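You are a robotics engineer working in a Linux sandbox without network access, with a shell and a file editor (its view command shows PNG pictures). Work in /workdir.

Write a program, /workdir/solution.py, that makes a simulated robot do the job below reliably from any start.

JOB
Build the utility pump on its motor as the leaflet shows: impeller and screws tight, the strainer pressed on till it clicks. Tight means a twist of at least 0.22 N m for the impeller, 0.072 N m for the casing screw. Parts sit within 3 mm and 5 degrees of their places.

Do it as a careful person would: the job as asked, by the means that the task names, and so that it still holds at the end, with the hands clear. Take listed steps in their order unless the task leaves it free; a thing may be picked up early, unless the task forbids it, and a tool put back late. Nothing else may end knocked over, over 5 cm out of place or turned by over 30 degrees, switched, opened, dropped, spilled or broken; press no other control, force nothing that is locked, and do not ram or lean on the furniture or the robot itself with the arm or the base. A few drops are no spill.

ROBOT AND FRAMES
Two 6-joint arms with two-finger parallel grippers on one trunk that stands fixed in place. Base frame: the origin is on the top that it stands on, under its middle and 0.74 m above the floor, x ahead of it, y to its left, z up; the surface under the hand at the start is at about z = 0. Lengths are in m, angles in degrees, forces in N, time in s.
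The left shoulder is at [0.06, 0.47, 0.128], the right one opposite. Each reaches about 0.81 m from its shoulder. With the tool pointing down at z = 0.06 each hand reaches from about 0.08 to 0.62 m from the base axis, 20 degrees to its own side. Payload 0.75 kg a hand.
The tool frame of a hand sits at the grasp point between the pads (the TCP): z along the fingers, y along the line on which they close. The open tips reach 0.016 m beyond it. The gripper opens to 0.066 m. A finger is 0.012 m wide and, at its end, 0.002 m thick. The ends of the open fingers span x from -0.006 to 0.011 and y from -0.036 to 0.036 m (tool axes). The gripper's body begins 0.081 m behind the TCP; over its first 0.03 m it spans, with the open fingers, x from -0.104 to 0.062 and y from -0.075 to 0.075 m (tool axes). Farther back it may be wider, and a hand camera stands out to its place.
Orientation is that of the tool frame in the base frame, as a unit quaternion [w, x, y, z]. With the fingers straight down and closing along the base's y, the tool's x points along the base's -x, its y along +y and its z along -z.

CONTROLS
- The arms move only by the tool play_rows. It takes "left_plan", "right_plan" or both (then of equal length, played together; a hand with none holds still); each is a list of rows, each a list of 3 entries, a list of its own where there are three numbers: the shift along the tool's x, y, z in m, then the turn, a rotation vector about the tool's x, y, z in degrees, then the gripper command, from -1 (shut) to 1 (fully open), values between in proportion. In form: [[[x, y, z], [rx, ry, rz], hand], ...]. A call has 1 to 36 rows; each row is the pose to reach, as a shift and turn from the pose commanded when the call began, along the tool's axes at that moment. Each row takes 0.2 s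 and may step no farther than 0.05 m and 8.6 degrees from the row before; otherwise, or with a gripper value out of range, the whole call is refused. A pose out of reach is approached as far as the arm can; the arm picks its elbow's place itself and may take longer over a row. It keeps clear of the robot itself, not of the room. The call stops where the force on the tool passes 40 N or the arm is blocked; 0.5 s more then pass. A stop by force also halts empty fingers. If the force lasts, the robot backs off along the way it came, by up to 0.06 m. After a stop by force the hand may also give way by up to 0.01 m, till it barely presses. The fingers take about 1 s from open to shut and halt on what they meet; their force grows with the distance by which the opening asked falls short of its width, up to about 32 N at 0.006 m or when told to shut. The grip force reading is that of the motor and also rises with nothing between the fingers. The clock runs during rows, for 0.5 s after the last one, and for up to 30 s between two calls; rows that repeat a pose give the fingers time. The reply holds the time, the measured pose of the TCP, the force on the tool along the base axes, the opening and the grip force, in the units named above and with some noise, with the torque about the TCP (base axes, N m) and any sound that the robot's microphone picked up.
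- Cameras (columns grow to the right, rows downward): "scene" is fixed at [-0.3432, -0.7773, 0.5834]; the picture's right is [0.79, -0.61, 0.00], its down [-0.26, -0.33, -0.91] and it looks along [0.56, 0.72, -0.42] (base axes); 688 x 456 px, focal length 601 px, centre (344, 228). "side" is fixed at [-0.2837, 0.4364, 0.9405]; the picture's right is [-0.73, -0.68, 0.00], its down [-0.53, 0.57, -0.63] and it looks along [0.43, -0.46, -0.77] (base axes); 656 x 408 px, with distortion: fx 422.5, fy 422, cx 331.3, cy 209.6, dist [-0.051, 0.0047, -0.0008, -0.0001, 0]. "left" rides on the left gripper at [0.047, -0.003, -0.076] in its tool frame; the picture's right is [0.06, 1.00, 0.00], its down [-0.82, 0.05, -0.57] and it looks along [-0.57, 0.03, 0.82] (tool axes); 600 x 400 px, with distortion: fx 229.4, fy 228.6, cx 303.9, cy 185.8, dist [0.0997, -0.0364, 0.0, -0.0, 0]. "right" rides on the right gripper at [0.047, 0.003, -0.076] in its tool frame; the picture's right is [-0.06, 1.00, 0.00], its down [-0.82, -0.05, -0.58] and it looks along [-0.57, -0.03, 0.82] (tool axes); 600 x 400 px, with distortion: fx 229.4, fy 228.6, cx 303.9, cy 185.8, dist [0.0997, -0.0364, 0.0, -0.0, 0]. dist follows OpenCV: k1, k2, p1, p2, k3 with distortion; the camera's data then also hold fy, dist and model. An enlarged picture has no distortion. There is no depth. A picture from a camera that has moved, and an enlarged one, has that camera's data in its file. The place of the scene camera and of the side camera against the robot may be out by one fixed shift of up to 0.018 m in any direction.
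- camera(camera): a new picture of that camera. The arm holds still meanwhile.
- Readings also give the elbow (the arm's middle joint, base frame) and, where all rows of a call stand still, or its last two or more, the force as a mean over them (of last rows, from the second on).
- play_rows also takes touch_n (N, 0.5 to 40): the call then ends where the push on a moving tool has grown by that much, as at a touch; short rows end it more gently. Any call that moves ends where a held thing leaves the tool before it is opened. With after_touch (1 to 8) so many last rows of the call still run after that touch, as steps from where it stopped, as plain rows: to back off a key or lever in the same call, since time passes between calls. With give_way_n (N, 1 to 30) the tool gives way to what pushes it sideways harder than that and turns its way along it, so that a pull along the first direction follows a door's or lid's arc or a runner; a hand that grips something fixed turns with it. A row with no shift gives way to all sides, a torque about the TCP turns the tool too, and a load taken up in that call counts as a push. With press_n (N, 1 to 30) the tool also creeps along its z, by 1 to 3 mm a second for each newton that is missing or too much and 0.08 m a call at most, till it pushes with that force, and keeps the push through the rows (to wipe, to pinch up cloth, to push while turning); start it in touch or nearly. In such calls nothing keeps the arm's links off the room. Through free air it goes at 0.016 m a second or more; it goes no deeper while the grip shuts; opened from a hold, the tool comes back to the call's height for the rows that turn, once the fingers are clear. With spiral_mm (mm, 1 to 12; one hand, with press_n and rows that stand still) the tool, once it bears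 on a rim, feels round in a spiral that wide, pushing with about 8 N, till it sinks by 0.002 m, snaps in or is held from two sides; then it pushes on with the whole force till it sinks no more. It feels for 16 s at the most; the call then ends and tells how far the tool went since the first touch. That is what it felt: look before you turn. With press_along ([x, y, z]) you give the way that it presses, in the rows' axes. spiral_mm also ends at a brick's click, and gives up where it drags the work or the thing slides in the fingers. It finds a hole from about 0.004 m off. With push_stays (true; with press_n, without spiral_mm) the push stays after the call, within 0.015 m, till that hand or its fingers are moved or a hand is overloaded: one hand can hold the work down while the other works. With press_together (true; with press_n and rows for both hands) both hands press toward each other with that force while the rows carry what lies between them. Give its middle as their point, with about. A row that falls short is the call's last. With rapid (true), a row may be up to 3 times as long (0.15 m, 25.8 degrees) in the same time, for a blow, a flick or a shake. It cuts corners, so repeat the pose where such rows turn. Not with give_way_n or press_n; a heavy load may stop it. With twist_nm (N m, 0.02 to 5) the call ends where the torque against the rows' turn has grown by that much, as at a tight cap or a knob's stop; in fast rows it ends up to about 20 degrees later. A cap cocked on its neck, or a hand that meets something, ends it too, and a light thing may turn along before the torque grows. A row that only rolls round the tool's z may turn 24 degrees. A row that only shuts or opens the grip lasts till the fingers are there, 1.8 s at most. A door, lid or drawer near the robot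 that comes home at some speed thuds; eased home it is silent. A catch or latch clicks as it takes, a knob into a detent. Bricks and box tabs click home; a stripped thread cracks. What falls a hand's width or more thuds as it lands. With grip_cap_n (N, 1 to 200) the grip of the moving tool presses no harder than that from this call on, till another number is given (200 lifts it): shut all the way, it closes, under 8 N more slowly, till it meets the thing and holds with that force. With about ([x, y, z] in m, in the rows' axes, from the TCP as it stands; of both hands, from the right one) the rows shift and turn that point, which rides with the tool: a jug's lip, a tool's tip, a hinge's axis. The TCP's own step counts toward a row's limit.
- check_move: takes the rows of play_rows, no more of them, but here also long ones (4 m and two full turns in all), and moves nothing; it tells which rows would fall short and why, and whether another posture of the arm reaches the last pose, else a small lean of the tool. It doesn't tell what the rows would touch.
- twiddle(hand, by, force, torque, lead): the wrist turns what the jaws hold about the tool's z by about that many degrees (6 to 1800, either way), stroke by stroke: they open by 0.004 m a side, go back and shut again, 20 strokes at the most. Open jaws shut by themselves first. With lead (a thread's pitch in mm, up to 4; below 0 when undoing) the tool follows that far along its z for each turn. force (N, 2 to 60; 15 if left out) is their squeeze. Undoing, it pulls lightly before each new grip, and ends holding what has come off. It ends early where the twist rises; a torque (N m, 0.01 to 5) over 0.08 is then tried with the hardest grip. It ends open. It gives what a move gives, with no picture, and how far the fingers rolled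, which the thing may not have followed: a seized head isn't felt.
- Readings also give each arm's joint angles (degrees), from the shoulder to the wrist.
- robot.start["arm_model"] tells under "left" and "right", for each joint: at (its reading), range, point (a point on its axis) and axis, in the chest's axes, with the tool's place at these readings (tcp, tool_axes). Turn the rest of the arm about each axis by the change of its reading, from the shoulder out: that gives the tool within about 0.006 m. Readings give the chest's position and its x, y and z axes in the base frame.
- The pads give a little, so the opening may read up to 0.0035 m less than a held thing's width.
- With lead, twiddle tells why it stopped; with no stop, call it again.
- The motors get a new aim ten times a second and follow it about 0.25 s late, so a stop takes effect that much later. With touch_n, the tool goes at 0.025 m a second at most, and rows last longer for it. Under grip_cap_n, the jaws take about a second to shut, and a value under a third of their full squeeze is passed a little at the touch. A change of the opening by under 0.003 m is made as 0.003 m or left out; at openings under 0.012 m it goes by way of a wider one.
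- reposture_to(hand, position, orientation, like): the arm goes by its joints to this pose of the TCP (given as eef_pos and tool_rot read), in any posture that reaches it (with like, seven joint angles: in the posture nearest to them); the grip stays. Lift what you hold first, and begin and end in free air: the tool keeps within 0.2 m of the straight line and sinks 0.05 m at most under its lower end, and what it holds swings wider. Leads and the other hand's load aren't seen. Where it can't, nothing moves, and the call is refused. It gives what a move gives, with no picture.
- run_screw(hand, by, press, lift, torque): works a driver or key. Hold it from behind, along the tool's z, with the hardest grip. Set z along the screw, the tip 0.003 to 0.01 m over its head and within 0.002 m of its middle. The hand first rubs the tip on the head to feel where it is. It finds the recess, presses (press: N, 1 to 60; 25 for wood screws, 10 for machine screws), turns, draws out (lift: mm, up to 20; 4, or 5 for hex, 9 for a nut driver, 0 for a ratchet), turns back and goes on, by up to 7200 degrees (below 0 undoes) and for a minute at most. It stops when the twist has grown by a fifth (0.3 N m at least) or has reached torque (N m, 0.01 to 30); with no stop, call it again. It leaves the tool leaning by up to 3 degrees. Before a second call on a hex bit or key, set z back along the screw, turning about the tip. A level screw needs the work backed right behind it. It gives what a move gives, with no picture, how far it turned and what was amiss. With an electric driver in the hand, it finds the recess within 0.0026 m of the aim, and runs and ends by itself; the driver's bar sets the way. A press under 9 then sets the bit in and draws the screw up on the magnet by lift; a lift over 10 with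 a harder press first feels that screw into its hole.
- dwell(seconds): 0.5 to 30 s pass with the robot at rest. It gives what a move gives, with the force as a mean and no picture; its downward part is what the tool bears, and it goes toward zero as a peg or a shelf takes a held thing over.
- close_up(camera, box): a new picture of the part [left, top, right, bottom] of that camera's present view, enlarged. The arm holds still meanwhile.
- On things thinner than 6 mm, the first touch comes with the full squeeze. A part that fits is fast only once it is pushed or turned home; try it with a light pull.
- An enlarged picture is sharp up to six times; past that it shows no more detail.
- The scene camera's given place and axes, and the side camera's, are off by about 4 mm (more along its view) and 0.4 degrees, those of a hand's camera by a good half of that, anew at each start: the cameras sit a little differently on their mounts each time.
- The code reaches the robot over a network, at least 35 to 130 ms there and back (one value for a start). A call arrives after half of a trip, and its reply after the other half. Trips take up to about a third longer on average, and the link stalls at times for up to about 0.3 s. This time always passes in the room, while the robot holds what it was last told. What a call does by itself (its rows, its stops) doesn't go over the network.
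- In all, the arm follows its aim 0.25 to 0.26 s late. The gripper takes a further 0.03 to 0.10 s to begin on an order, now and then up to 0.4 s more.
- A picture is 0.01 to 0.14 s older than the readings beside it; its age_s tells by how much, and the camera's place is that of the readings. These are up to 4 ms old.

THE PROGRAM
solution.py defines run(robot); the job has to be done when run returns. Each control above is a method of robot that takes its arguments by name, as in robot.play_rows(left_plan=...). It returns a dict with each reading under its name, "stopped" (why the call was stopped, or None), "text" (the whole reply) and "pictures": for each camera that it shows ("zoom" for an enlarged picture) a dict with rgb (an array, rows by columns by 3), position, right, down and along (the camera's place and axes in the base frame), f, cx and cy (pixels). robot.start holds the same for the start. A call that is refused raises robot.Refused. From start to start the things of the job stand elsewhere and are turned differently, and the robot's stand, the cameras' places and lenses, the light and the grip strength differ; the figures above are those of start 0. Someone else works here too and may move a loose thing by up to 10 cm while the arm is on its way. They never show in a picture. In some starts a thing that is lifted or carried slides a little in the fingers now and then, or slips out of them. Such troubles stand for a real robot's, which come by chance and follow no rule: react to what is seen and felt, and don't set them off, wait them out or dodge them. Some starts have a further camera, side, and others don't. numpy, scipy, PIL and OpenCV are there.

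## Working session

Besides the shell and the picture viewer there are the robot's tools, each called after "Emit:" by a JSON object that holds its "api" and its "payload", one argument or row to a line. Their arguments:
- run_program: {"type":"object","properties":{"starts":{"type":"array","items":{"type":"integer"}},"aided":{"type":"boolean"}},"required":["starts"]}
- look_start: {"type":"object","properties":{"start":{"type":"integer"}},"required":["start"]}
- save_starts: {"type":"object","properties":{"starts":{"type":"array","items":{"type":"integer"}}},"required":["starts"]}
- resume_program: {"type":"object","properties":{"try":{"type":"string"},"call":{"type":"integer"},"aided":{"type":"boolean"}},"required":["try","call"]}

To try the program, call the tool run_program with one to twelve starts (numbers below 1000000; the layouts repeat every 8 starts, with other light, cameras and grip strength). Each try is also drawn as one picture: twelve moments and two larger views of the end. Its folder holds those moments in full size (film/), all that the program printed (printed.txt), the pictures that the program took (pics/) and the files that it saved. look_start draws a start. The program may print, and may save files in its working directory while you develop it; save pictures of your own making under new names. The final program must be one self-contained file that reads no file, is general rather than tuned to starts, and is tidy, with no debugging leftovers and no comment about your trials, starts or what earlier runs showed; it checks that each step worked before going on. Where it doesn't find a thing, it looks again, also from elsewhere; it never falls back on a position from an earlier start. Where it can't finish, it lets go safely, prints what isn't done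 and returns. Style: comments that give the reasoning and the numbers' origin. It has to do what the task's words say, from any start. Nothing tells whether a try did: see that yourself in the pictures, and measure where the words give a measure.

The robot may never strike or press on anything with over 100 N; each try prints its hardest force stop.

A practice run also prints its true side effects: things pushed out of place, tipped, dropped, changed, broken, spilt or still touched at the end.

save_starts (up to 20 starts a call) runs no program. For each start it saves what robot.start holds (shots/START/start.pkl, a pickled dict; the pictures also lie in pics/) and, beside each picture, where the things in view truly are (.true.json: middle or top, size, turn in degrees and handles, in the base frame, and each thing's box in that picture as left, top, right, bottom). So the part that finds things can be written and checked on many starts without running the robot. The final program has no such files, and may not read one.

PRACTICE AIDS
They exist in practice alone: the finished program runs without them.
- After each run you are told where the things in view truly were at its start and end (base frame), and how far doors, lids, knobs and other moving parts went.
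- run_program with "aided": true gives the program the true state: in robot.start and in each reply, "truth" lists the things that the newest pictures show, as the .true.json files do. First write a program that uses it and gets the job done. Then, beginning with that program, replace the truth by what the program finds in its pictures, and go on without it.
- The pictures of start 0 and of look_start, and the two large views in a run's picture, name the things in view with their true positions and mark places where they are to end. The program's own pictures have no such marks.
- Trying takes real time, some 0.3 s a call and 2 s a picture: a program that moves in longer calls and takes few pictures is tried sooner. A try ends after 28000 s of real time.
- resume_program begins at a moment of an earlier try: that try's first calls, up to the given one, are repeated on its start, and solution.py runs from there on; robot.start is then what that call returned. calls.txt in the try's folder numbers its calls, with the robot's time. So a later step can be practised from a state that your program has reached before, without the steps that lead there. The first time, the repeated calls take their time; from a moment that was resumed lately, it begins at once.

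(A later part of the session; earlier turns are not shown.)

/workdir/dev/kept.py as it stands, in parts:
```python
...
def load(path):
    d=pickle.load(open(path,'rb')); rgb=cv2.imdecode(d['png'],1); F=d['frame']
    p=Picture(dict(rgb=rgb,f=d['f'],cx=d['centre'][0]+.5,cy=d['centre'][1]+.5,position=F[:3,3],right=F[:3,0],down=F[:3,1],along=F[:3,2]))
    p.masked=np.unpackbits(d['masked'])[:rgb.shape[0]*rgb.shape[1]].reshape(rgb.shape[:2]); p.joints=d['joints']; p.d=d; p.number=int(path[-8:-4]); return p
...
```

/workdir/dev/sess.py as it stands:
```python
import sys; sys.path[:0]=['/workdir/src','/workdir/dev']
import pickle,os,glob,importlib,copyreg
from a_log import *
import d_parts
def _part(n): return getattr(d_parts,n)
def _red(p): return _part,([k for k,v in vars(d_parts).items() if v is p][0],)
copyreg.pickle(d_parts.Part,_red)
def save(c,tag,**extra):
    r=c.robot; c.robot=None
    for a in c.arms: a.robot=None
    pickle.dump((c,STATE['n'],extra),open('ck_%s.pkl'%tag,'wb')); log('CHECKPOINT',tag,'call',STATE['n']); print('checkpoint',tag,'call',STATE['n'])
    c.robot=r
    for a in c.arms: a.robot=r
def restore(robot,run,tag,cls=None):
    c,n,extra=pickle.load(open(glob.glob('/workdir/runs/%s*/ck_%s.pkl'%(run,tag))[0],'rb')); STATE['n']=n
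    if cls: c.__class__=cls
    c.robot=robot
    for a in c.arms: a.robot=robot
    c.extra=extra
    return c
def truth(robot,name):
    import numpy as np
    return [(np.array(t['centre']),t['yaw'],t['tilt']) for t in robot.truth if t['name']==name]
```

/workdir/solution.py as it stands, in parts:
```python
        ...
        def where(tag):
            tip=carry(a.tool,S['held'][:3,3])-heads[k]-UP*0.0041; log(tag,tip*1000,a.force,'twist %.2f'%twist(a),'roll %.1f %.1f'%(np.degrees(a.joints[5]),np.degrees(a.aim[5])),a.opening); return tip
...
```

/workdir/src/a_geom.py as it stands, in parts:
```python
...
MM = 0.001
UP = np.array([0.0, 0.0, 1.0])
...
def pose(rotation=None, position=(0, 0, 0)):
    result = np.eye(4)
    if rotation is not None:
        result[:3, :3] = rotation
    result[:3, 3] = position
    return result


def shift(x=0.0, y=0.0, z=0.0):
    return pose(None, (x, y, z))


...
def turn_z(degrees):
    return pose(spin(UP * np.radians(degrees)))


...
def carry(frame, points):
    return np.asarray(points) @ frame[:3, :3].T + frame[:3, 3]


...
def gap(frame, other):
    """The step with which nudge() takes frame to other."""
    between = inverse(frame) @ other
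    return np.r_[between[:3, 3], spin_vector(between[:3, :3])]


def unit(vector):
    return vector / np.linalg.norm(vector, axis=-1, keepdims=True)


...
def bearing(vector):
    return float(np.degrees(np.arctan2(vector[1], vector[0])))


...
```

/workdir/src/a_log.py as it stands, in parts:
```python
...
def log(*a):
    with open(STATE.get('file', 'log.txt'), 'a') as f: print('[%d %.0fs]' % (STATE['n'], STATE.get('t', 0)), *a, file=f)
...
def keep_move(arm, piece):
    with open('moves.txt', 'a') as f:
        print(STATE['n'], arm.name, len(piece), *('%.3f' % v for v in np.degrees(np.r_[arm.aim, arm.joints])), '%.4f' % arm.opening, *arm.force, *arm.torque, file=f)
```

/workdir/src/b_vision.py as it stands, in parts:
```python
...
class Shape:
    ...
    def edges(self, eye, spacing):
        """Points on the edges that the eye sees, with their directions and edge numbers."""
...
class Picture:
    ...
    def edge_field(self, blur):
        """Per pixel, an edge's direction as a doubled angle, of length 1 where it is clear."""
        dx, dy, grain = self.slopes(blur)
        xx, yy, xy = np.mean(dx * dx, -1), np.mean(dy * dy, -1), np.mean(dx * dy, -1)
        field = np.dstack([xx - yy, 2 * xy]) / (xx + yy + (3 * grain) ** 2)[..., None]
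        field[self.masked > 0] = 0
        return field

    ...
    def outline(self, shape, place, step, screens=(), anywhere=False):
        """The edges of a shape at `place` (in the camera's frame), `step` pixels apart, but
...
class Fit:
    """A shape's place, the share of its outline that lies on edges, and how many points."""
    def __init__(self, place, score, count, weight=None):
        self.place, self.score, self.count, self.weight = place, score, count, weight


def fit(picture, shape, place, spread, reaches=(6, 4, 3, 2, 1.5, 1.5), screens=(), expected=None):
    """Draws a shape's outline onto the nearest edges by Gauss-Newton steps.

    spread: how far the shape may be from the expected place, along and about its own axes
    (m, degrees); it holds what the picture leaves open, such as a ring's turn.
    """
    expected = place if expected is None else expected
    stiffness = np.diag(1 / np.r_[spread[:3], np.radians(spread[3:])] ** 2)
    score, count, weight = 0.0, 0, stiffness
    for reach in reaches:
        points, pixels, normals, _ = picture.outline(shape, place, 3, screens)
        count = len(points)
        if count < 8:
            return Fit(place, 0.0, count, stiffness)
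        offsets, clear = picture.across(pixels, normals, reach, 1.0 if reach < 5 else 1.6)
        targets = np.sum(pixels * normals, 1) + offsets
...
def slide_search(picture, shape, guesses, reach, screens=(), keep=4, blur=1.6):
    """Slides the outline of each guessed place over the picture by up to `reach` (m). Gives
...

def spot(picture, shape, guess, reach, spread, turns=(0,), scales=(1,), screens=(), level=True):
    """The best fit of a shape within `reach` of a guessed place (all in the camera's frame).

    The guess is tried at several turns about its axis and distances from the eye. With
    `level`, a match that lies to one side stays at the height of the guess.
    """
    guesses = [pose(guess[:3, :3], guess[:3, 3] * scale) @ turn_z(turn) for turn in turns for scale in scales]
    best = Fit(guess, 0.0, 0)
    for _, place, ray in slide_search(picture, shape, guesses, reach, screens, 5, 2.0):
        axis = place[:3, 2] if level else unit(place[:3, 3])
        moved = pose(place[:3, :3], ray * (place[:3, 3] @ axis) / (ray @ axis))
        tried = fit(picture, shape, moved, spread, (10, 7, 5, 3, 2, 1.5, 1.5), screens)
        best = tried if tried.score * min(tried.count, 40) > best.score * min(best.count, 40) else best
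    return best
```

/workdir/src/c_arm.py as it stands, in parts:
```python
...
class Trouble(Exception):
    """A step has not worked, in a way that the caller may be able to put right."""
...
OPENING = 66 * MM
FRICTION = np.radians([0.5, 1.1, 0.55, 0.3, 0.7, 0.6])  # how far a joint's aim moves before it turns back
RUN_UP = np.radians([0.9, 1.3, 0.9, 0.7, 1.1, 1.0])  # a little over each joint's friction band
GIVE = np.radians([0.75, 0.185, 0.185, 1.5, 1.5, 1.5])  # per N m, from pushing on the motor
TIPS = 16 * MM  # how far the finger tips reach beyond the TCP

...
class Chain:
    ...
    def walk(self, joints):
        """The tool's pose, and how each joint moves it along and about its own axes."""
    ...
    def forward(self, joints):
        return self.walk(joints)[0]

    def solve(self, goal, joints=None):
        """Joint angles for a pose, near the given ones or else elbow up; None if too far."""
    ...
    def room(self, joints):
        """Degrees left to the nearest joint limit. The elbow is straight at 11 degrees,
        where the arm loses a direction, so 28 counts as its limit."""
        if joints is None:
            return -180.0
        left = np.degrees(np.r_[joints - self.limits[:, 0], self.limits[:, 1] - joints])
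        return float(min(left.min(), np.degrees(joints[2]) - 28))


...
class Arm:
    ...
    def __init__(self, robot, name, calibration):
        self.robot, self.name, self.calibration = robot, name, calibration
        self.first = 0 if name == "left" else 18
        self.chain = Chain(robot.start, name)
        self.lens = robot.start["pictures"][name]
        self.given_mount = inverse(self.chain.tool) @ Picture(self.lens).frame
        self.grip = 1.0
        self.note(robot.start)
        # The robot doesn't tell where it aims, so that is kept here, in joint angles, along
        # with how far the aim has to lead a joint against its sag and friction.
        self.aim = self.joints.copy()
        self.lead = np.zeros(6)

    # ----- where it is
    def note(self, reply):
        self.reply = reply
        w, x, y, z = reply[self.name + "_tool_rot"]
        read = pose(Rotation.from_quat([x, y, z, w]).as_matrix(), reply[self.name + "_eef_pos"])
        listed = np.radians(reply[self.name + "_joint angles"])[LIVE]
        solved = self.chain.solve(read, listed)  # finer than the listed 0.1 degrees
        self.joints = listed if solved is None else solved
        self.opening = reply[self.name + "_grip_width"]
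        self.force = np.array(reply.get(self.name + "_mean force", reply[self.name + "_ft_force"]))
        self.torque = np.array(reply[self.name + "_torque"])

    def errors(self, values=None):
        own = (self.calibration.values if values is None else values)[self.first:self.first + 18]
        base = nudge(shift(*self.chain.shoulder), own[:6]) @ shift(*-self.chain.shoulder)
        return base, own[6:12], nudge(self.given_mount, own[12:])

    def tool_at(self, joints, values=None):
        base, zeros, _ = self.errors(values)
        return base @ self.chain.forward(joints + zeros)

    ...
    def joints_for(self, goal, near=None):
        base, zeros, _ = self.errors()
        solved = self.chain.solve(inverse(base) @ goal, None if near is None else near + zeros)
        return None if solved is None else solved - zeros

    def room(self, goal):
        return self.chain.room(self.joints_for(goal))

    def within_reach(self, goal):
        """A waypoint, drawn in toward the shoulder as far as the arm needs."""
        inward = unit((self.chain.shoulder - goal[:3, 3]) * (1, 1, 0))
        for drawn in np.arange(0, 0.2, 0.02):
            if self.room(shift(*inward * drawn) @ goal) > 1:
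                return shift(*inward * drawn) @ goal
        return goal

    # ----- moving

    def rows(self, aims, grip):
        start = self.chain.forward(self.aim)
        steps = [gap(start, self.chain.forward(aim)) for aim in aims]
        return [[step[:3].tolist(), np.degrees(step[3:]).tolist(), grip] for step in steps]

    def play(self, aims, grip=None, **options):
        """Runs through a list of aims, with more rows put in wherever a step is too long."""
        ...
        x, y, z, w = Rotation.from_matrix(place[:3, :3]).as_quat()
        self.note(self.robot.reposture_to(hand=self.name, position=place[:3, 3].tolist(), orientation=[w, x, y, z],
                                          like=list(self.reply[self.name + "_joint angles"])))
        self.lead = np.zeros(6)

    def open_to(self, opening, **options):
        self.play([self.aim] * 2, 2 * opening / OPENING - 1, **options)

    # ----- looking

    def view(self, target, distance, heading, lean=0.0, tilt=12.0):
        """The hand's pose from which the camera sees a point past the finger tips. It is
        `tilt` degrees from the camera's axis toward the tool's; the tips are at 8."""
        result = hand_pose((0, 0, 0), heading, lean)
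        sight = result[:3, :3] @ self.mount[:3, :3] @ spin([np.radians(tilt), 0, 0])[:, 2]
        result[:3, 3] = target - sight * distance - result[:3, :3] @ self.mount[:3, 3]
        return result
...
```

View /workdir/v/a.png

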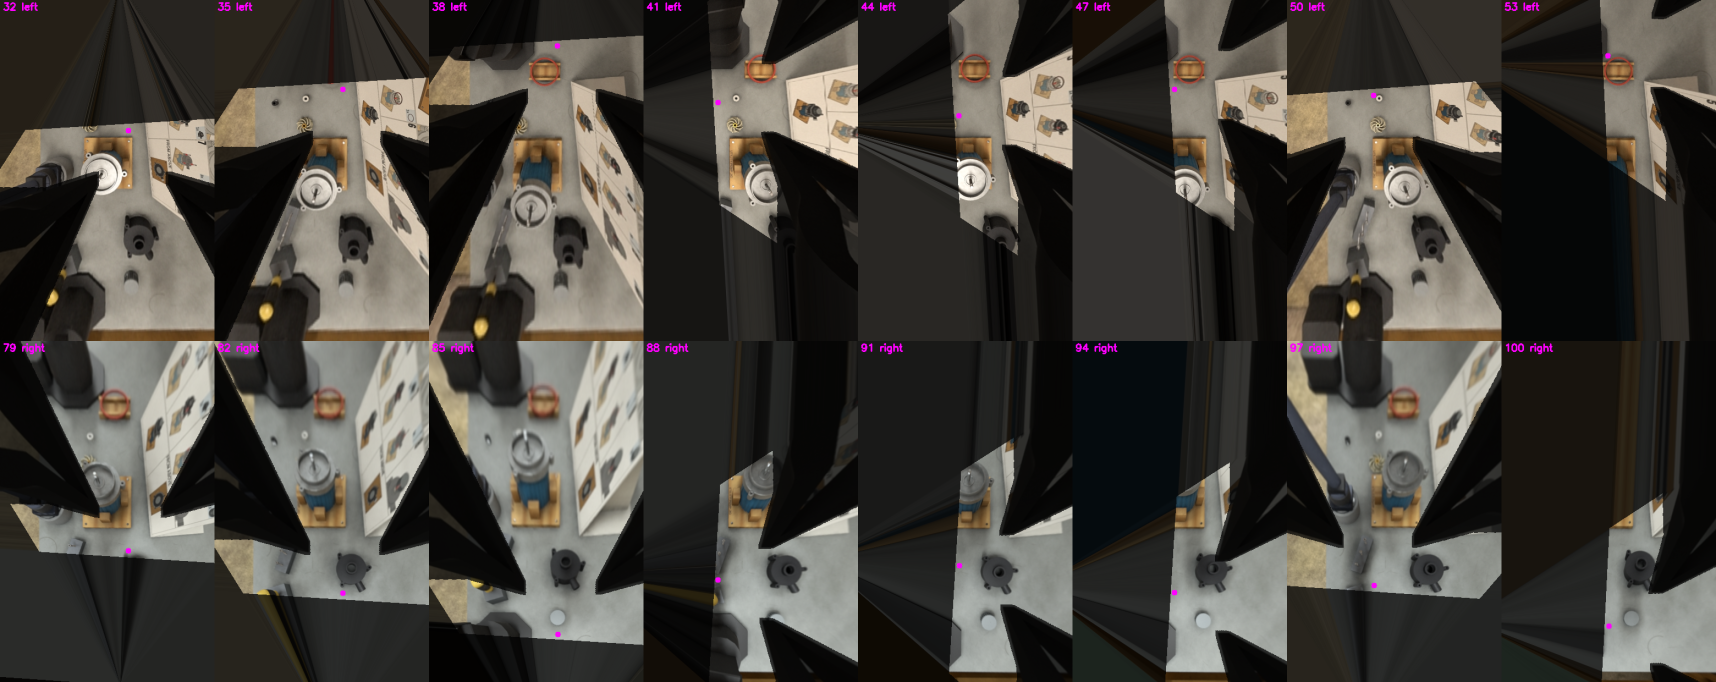

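```bash
cd /workdir; cp -r src /tmp/src_ctx5
python3 - <<'EOF'
s=open('src/b_vision.py').read()
a=s.index('def spot(')
s=s[:a]+'''def spot(picture, shape, guesses, reach, spread, screens=(), level=True, keep=4):
    """The best fit of a shape within `reach` of several guessed places (in the camera's frame).

    With `level`, a match that lies to one side stays at the height of its guess.
    """
    best = Fit(guesses[0], 0.0, 0)
    for _, place, ray in slide_search(picture, shape, guesses, reach, screens, keep, 2.0):
        axis = place[:3, 2] if level else unit(place[:3, 3])
        moved = pose(place[:3, :3], ray * (place[:3, 3] @ axis) / (ray @ axis))
        best = max(best, fit(picture, shape, moved, spread, screens), key=Fit.merit)
    return best


def nearer_and_farther(place, share, steps):
    """A place in a camera's frame, at several distances along the same line of sight."""
    return [pose(place[:3, :3], place[:3, 3] * scale) for scale in np.linspace(1 - share, 1 + share, steps)]


def best_turn(picture, shape, place, screens=()):
    """Turns a shape about its axis to where most of its outline lies on edges."""
    field = cv2.GaussianBlur(picture.edge_field(1.2), (0, 0), 1.5)
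    sums = []
    for turn in range(0, 360, 2):
        _, pixels, normals, _ = picture.outline(shape, place @ turn_z(turn), 3, screens)
        columns, rows = np.rint(pixels).astype(int).T
        doubled = np.c_[normals[:, 0] ** 2 - normals[:, 1] ** 2, 2 * normals.prod(1)]
        sums.append(np.sum(field[rows, columns] * doubled) / (len(pixels) + 20))
    return place @ turn_z(2 * np.argmax(sums))
'''
s=s.replace('''        self.place, self.score, self.count, self.weight = place, score, count, weight

''','''        self.place, self.score, self.count, self.weight = place, score, count, weight

    def merit(self):
        """A fit doesn't get better by hiding part of its outline."""
        return self.score * np.sqrt(self.count)

''')
s=s.replace("def fit(picture, shape, place, spread, reaches=(6, 4, 3, 2, 1.5, 1.5), screens=(), expected=None):","def fit(picture, shape, place, spread, screens=(), reaches=(10, 7, 5, 3, 2, 1.5, 1.5)):")
s=s.replace("    expected = place if expected is None else expected\n","    expected = place\n")
s=s.replace("spread: how far the shape may be from the expected place,","spread: how far the shape may be from the given place,")
open('src/b_vision.py','w').write(s)

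s=open('src/c_arm.py').read()
s=s.replace('''FRICTION = np.radians([0.5, 1.1, 0.55, 0.3, 0.7, 0.6])  # how far a joint's aim moves before it turns back
''','''# The next three were measured by comparing the joints' aims with their readings.
FRICTION = np.radians([0.3, 1.2, 0.75, 0.3, 0.4, 0.6])  # how far an aim moves before its joint turns back
SAG = np.radians([0, -3.1, 0, 0, 0, 0])  # per metre that the hand is out from the shoulder
GIVE = np.radians([0.75, 0.185, 0.185, 1.5, 1.5, 1.5])  # per N m
''').replace('''GIVE = np.radians([0.75, 0.185, 0.185, 1.5, 1.5, 1.5])  # per N m, from pushing on the motor
''','').replace("TIPS = 16 * MM ","ROLL = np.eye(6)[5]\nTIPS = 16 * MM ")
s=s.replace('''        # The robot doesn't tell where it aims, so that is kept here, in joint angles, along
        # with how far the aim has to lead a joint against its sag and friction.
        self.aim = self.joints.copy()
        self.lead = np.zeros(6)
''','''        # The robot doesn't tell where it aims, so that is kept here, in joint angles.
        # It is only a guess (`adrift`) at the start and after a stop.
        self.aim, self.adrift = self.joints.copy(), True
        self.trim = np.zeros(6)  # what landings have shown to be missing from lead()
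        self.clockwise = ROLL * np.sign(self.chain.walk(self.joints)[1][5, 5])  # the arms are mirrored
''')
s=s.replace('''        self.torque = np.array(reply[self.name + "_torque"])
''','''        self.twist = float(-np.array(reply[self.name + "_torque"]) @ read[:3, 2])  # against a clockwise turn
        self.torque = np.array(reply[self.name + "_torque"])  # BUILD-DROP
''')
a=s.index('    # ----- moving'); b=s.index('    # ----- looking')
s=s[:a]+'''    # ----- what to aim at

    def shifting(self, joints, step):
        """The joints' change that shifts the tool by a step, to first order."""
        frame, moves = self.chain.walk(joints + self.errors()[1])
        return np.linalg.solve(moves, np.r_[step @ frame[:3, :3], 0, 0, 0])

    def run_up(self, joints):
        """The last of each joint's way in a landing: 12 mm down, and enough to take up its friction."""
        sinking = self.shifting(joints, -12 * MM * UP)
        return np.where(sinking < np.radians(-0.1), -1, 1) * np.maximum(np.abs(sinking), RUN_UP)

    def lead(self, joints, moving=None):
        """How far the aim has to be ahead of the joints, against their sag and, if they are
        `moving` by a step (as in a landing, if none is given), their friction."""
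        moving = self.run_up(joints) if moving is None else moving
        out = np.linalg.norm((self.chain.forward(joints)[:3, 3] - self.chain.shoulder)[:2])
        return self.trim + SAG * out + FRICTION / 2 * np.clip(moving / np.radians(0.25), -1, 1)

    def strain(self, joints, force):
        """How much farther it has to be ahead for the finger tips to push down so hard."""
        frame, moves = self.chain.walk(joints + self.errors()[1])
        down = -frame[2, :3] * force
        return GIVE * (moves.T @ np.r_[down, np.cross((0, 0, TIPS), down)])

    # ----- moving

    def rows(self, aims, grip):
        start = self.chain.forward(self.aim)
        steps = [gap(start, self.chain.forward(aim)) for aim in aims]
        return [[step[:3].tolist(), np.degrees(step[3:]).tolist(), grip] for step in steps]

    def play(self, aims, opening=None, **options):
        """Runs through a list of aims, with more rows put in wherever a step is too long.
        Tells whether it got to the end without a stop."""
        if opening is not None:
            self.grip = float(np.clip(2 * opening / OPENING - 1, -1, 1))
        path, last = [], self.aim
        for aim in aims:
            step = gap(self.chain.forward(last), self.chain.forward(aim))
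            most = 23.5 if np.array_equal(aim[:5], last[:5]) else 7.8  # a pure roll may be faster
            count = int(max(np.linalg.norm(step[:3]) / 0.042, np.degrees(np.linalg.norm(step[3:])) / most)) + 1
            path += [last + (aim - last) * (i + 1) / count for i in range(count)]
            last = aim
        for first in range(0, len(path), 36):
            piece = path[first:first + 36]
            try:
                self.note(self.robot.play_rows(**{self.name + "_plan": self.rows(piece, self.grip)}, **options))
            except self.robot.Refused as refusal:
                raise Trouble(f"a move of the {self.name} arm was refused: {refusal}")
            self.aim = piece[-1]
            self.clicked = self.clicked or "click" in self.reply["text"]
            keep_move(self, piece)  # BUILD-DROP
            if self.reply["stopped"] or np.abs(self.aim - self.joints).max() > np.radians(8):
                log("STOPPED", np.degrees(self.aim - self.joints), self.force)  # BUILD-DROP
                # After a stop, or a pose that it could not reach, the robot aims where it is.
                self.aim, self.adrift = self.joints.copy(), True
                return False
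        return True

    def must_play(self, aims, opening=None):
        if not self.play(aims, opening):
            raise Trouble(f"the {self.name} arm was stopped on its way")

    def anchor(self):
        """Sets the robot's aim to a known one that holds the hand where it is."""
        self.trim = np.zeros(6)
        aim = self.joints + self.lead(self.joints, 0.0)
        place = self.chain.forward(aim)
        x, y, z, w = Rotation.from_matrix(place[:3, :3]).as_quat()
        try:
            self.note(self.robot.reposture_to(
                hand=self.name, position=place[:3, 3].tolist(), orientation=[w, x, y, z],
                like=list(self.reply[self.name + "_joint angles"])))
        except self.robot.Refused:
            log("anchor refused")  # BUILD-DROP
            return  # landings will trim the difference away
        self.aim, self.adrift = (self.joints.copy(), True) if self.reply["stopped"] else (aim, False)

    def would_reach(self, path):
        """Asks the robot whether it would meet itself, or its mast, along a path."""
        picked = path[::-1][::len(path) // 36 + 1][::-1]
        rows = self.rows([joints + self.lead(joints, 0.0) for joints in picked], self.grip)
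        try:
            return "fall short" not in self.robot.check_move(**{self.name + "_plan": rows})["text"]
        except self.robot.Refused:
            return False

    def line(self, goal, start):
        """Joint angles along the straight way to a pose, or None if that leaves the reach."""
        end = self.joints_for(goal)
        if self.chain.room(end) < 0:
            return None
        origin, path = self.tool_at(start)[:3, 3], []
        count = int(max(np.linalg.norm(goal[:3, 3] - origin) / 0.036, np.degrees(abs(end - start)[5]) / 14,
                        np.degrees(np.linalg.norm(gap(self.tool_at(start), goal)[3:])) / 7)) + 1
        for share in np.arange(1, count + 1) / count:
            between = start + (end - start) * share
            here = pose(self.tool_at(between)[:3, :3], origin + (goal[:3, 3] - origin) * share)
            path.append(self.joints_for(here, between))
            if self.chain.room(path[-1]) < min(-4, self.chain.room(start) - 2):
                return None
        return path

    def follow(self, path, opening=None):
        """Goes through a list of joint angles, to within some millimetres."""
        steps = np.diff([self.joints] + path, axis=0)
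        aims = [joints + self.lead(joints, step) for joints, step in zip(path, steps)]
        self.must_play(aims + aims[-1:], opening)

    def land(self, goal, point=(0, 0, 0), within=0.5 * MM):
        """Brings a point of the hand over its place in `goal` despite the joints' friction.

        Friction holds each joint up to 0.6 degrees short of its aim, but alike each time
        if it comes from the same side. So the hand comes in from above, the way it will go
        on, and does so again with the aim moved by what it missed.
        """
        joints = self.joints_for(goal)
        if self.chain.room(joints) < 0:
            raise Trouble(f"the {self.name} arm can't reach {goal[:3, 3].round(2)}")
        run_up = self.run_up(joints)
        # The robot re-solves its joints only for a change of about 1 mm; a roll forces it to.
        roll = ROLL * np.radians(3)
        for attempt in range(6):
            aim = joints + self.lead(joints)
            self.must_play([aim - run_up * a - roll * b for a, b in
                            ((1, 1), (1, 1), (0.35, 0.75), (0.17, 0.5), (0.06, 0.25), (0, 0))])
            miss = carry(self.tool, point) - carry(goal, point)
            turn = np.degrees(np.linalg.norm(gap(goal, self.tool)[3:]))
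            log("  land", miss / MM, "%.2f" % turn, np.degrees(self.trim), self.force)  # BUILD-DROP
            if np.hypot(*miss[:2]) < within * (1 + 0.15 * attempt) and abs(miss[2]) < max(1.5 * MM, within) and turn < 0.8:
                return
            self.trim = self.trim + (joints - self.joints) * (1.0 if np.linalg.norm(miss) > 1.5 * MM else 0.6)
            if np.abs(self.trim).max() > np.radians(3.5):  # more than sag and friction explain
                self.adrift = True
                raise Trouble(f"something holds the {self.name} hand back")

    def sink(self, depth, pace=3 * MM, **options):
        """Moves the aim straight down (or up) from where it is."""
        count = int(abs(depth) / pace) + 1
        aims = [self.aim]
        for _ in range(count):
            aims.append(aims[-1] + self.shifting(self.joints + aims[-1] - self.aim, -UP * depth / count))
        return self.play(aims[1:], **options)

    def sink_to(self, height, point=(0, 0, 0)):
        """Lowers a point of the hand to a height, in free air. The last bit is read first."""
        for short in (1.5 * MM, 0, 0):
            left = carry(self.tool, point)[2] - height
            if left > 0.7 * MM + short and not self.sink(left - short, 5 * MM):
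                raise Trouble(f"the {self.name} hand met something on its way down")

    def rise(self, height, pace=12 * MM):
        """Goes straight up, as far as it can. The first row takes off any strain and takes
        up the joints' friction; left to itself, the hand would swerve by some 5 mm."""
        path = [self.joints]
        count = int(height / pace) + 1
        for _ in range(count):
            step = self.shifting(path[-1], UP * height / count)
            if self.chain.room(path[-1] + step) < min(0, self.chain.room(path[-1])):
                # At the end of its reach the hand can only rise by coming in as well.
                step = self.shifting(path[-1], (UP + self.inward(self.tool)) * height / count)
            path.append(path[-1] + step)
        return self.play([joints + self.lead(joints, self.shifting(joints, 10 * MM * UP)) for joints in path])

    def centre(self, target, point, within):
        """Edges a point of the hand to a target, where there is no room for a landing."""
        for _ in range(5):
            miss = target - carry(self.tool, point)
            if np.all(np.abs(miss) < within):
                break
            aim = self.aim + self.shifting(self.joints, miss)
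            self.must_play([aim + ROLL * np.radians(3.5), aim, aim])

    def roll(self, degrees, pace=23.0, opening=None, **options):
        """Rolls the wrist clockwise, as seen from above, after the fingers have moved."""
        count = int(abs(degrees) / pace) + 1
        shares = np.arange(1 if opening is None else 0, count + 1) / count
        return self.play([self.aim + self.clockwise * np.radians(degrees * share) for share in shares], opening, **options)

    def open_to(self, opening, **options):
        self.play([self.aim] * 2, opening, **options)

'''+s[b:]
s=s.replace("        self.grip = 1.0\n","        self.grip, self.clicked = 1.0, False\n")
s=s.replace('''    def within_reach(self, goal):
        """A waypoint, drawn in toward the shoulder as far as the arm needs."""
        inward = unit((self.chain.shoulder - goal[:3, 3]) * (1, 1, 0))
        for drawn in np.arange(0, 0.2, 0.02):
            if self.room(shift(*inward * drawn) @ goal) > 1:
                return shift(*inward * drawn) @ goal
        return goal
''','''    def inward(self, place):
        return unit((self.chain.shoulder - place[:3, 3]) * (1, 1, 0))

    def outward(self, point):
        """The heading from the shoulder to a point, at which the wrist isn't rolled."""
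        return bearing(point - self.chain.shoulder)

    def within_reach(self, goal):
        """A waypoint, drawn in toward the shoulder as far as the arm needs."""
        for drawn in np.arange(0, 0.2, 0.01):
            nearer = shift(*self.inward(goal) * drawn) @ goal
            if self.room(nearer) > 3:
                return nearer
        return goal
''')
s=s.replace('''The elbow is straight at 11 degrees,
        where the arm loses a direction, so 28 counts as its limit."""''','''The elbow is straight at 11 degrees.
        Near there its friction reads as a force that stops the arm, so 28 counts as its limit."""''')
open('src/c_arm.py','w').write(s)
EOF
cat dev/dbg.py; grep -h "heard" runs/*/log.txt | cut -c1-200 | sort | uniq | head -5; python3 -c "
import pickle; s=pickle.load(open('shots/0/start.pkl','rb')); print(s['text'][:1500]); print(s['arm_model']['left']['range'])"
```

```text
import sys; sys.path[:0]=['/workdir/src','/workdir/dev']
import numpy as np, cv2, pickle, json, glob, time
from sheet import sheet
np.set_printoptions(precision=2,suppress=True,linewidth=200)
def draw(pic,items,scale=1,gamma=0.7,flip=False):
    im=(255*(pic.rgb/255.)**gamma).astype(np.uint8)
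    im[pic.masked>0]=im[pic.masked>0]//2+np.array([0,0,60],np.uint8)
    if scale!=1: im=cv2.resize(im,None,fx=scale,fy=scale,interpolation=cv2.INTER_CUBIC)
    im=np.ascontiguousarray(im)
    for it in items:
        shape,place=it[:2]; screens=it[2] if len(it)>2 else ()
        pts,px,n,num=pic.outline(shape,place,5,screens)
        if not len(px): continue
        off,cl=pic.across(px,n,2,1.0)
        for p,o,c in zip(px,off,cl):
            col=(0,255,0) if abs(o)<1 and c>0.4 else (255,0,0)
            u,v=np.rint((p+0.5)*scale-0.5).astype(int)
            im[max(v-(scale>1),0):v+1,max(u-(scale>1),0):u+1]=col
            if scale==1: im[v:v+2,u:u+2]=col
    return im[::-1,::-1] if flip else im
def load_pic(path):
    d=json.load(open(path.replace('.png','.json'))); d['rgb']=cv2.imread(path)[...,::-1].copy(); return d
[220 301s] STOPPED stopped in row 16 (left hand): the held thing left the tool; the commanded pose is now the measured one [-0.03 -0.29 -0.54  0.04 -0.56 -0.27] ['heard: thud', 'stopped in row 16 (lef
[220 301s] play_rows ['heard: thud', 'stopped in row 16 (left hand): the held thing left the tool; the commanded pose is now the measured one']
t: 0.0
left_eef_pos: [0.3207, 0.2697, 0.2815]
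left_tool_rot: [-0.007, 0.001, 1.0, 0.006]
left_ft_force: [0.9, -0.4, 0.4]
left_torque: [-0.02, 0.02, -0.01]
left_grip_width: 0.066
left_gripper_force: 0.0
left_joint angles: [37.6, -4.4, 0.0, 84.9, 0.0, 100.6, 37.4]
left_elbow: [0.0888, 0.4481, 0.4319]
right_eef_pos: [0.3006, -0.4699, 0.3244]
right_tool_rot: [-0.008, -0.003, 1.0, 0.0]
right_ft_force: [0.9, 0.3, -0.2]
right_torque: [-0.01, -0.02, -0.02]
right_grip_width: 0.066
right_gripper_force: 0.1
right_joint angles: [0.0, -19.0, 0.0, 90.9, 0.0, 109.0, -0.4]
right_elbow: [0.0181, -0.4698, 0.4309]
chest position: [-0.0001, 0.0001, 0.1281]
chest axes: [[1.0, 0.0, 0.0], [0.0, 1.0, 0.0], [0.0, 0.0, 1.0]]
[[-175.0, 175.0], [-104.0, 70.0], [0.0, 0.0], [2.0, 178.0], [-175.0, 175.0], [-105.0, 126.0], [-175.0, 175.0]]
```

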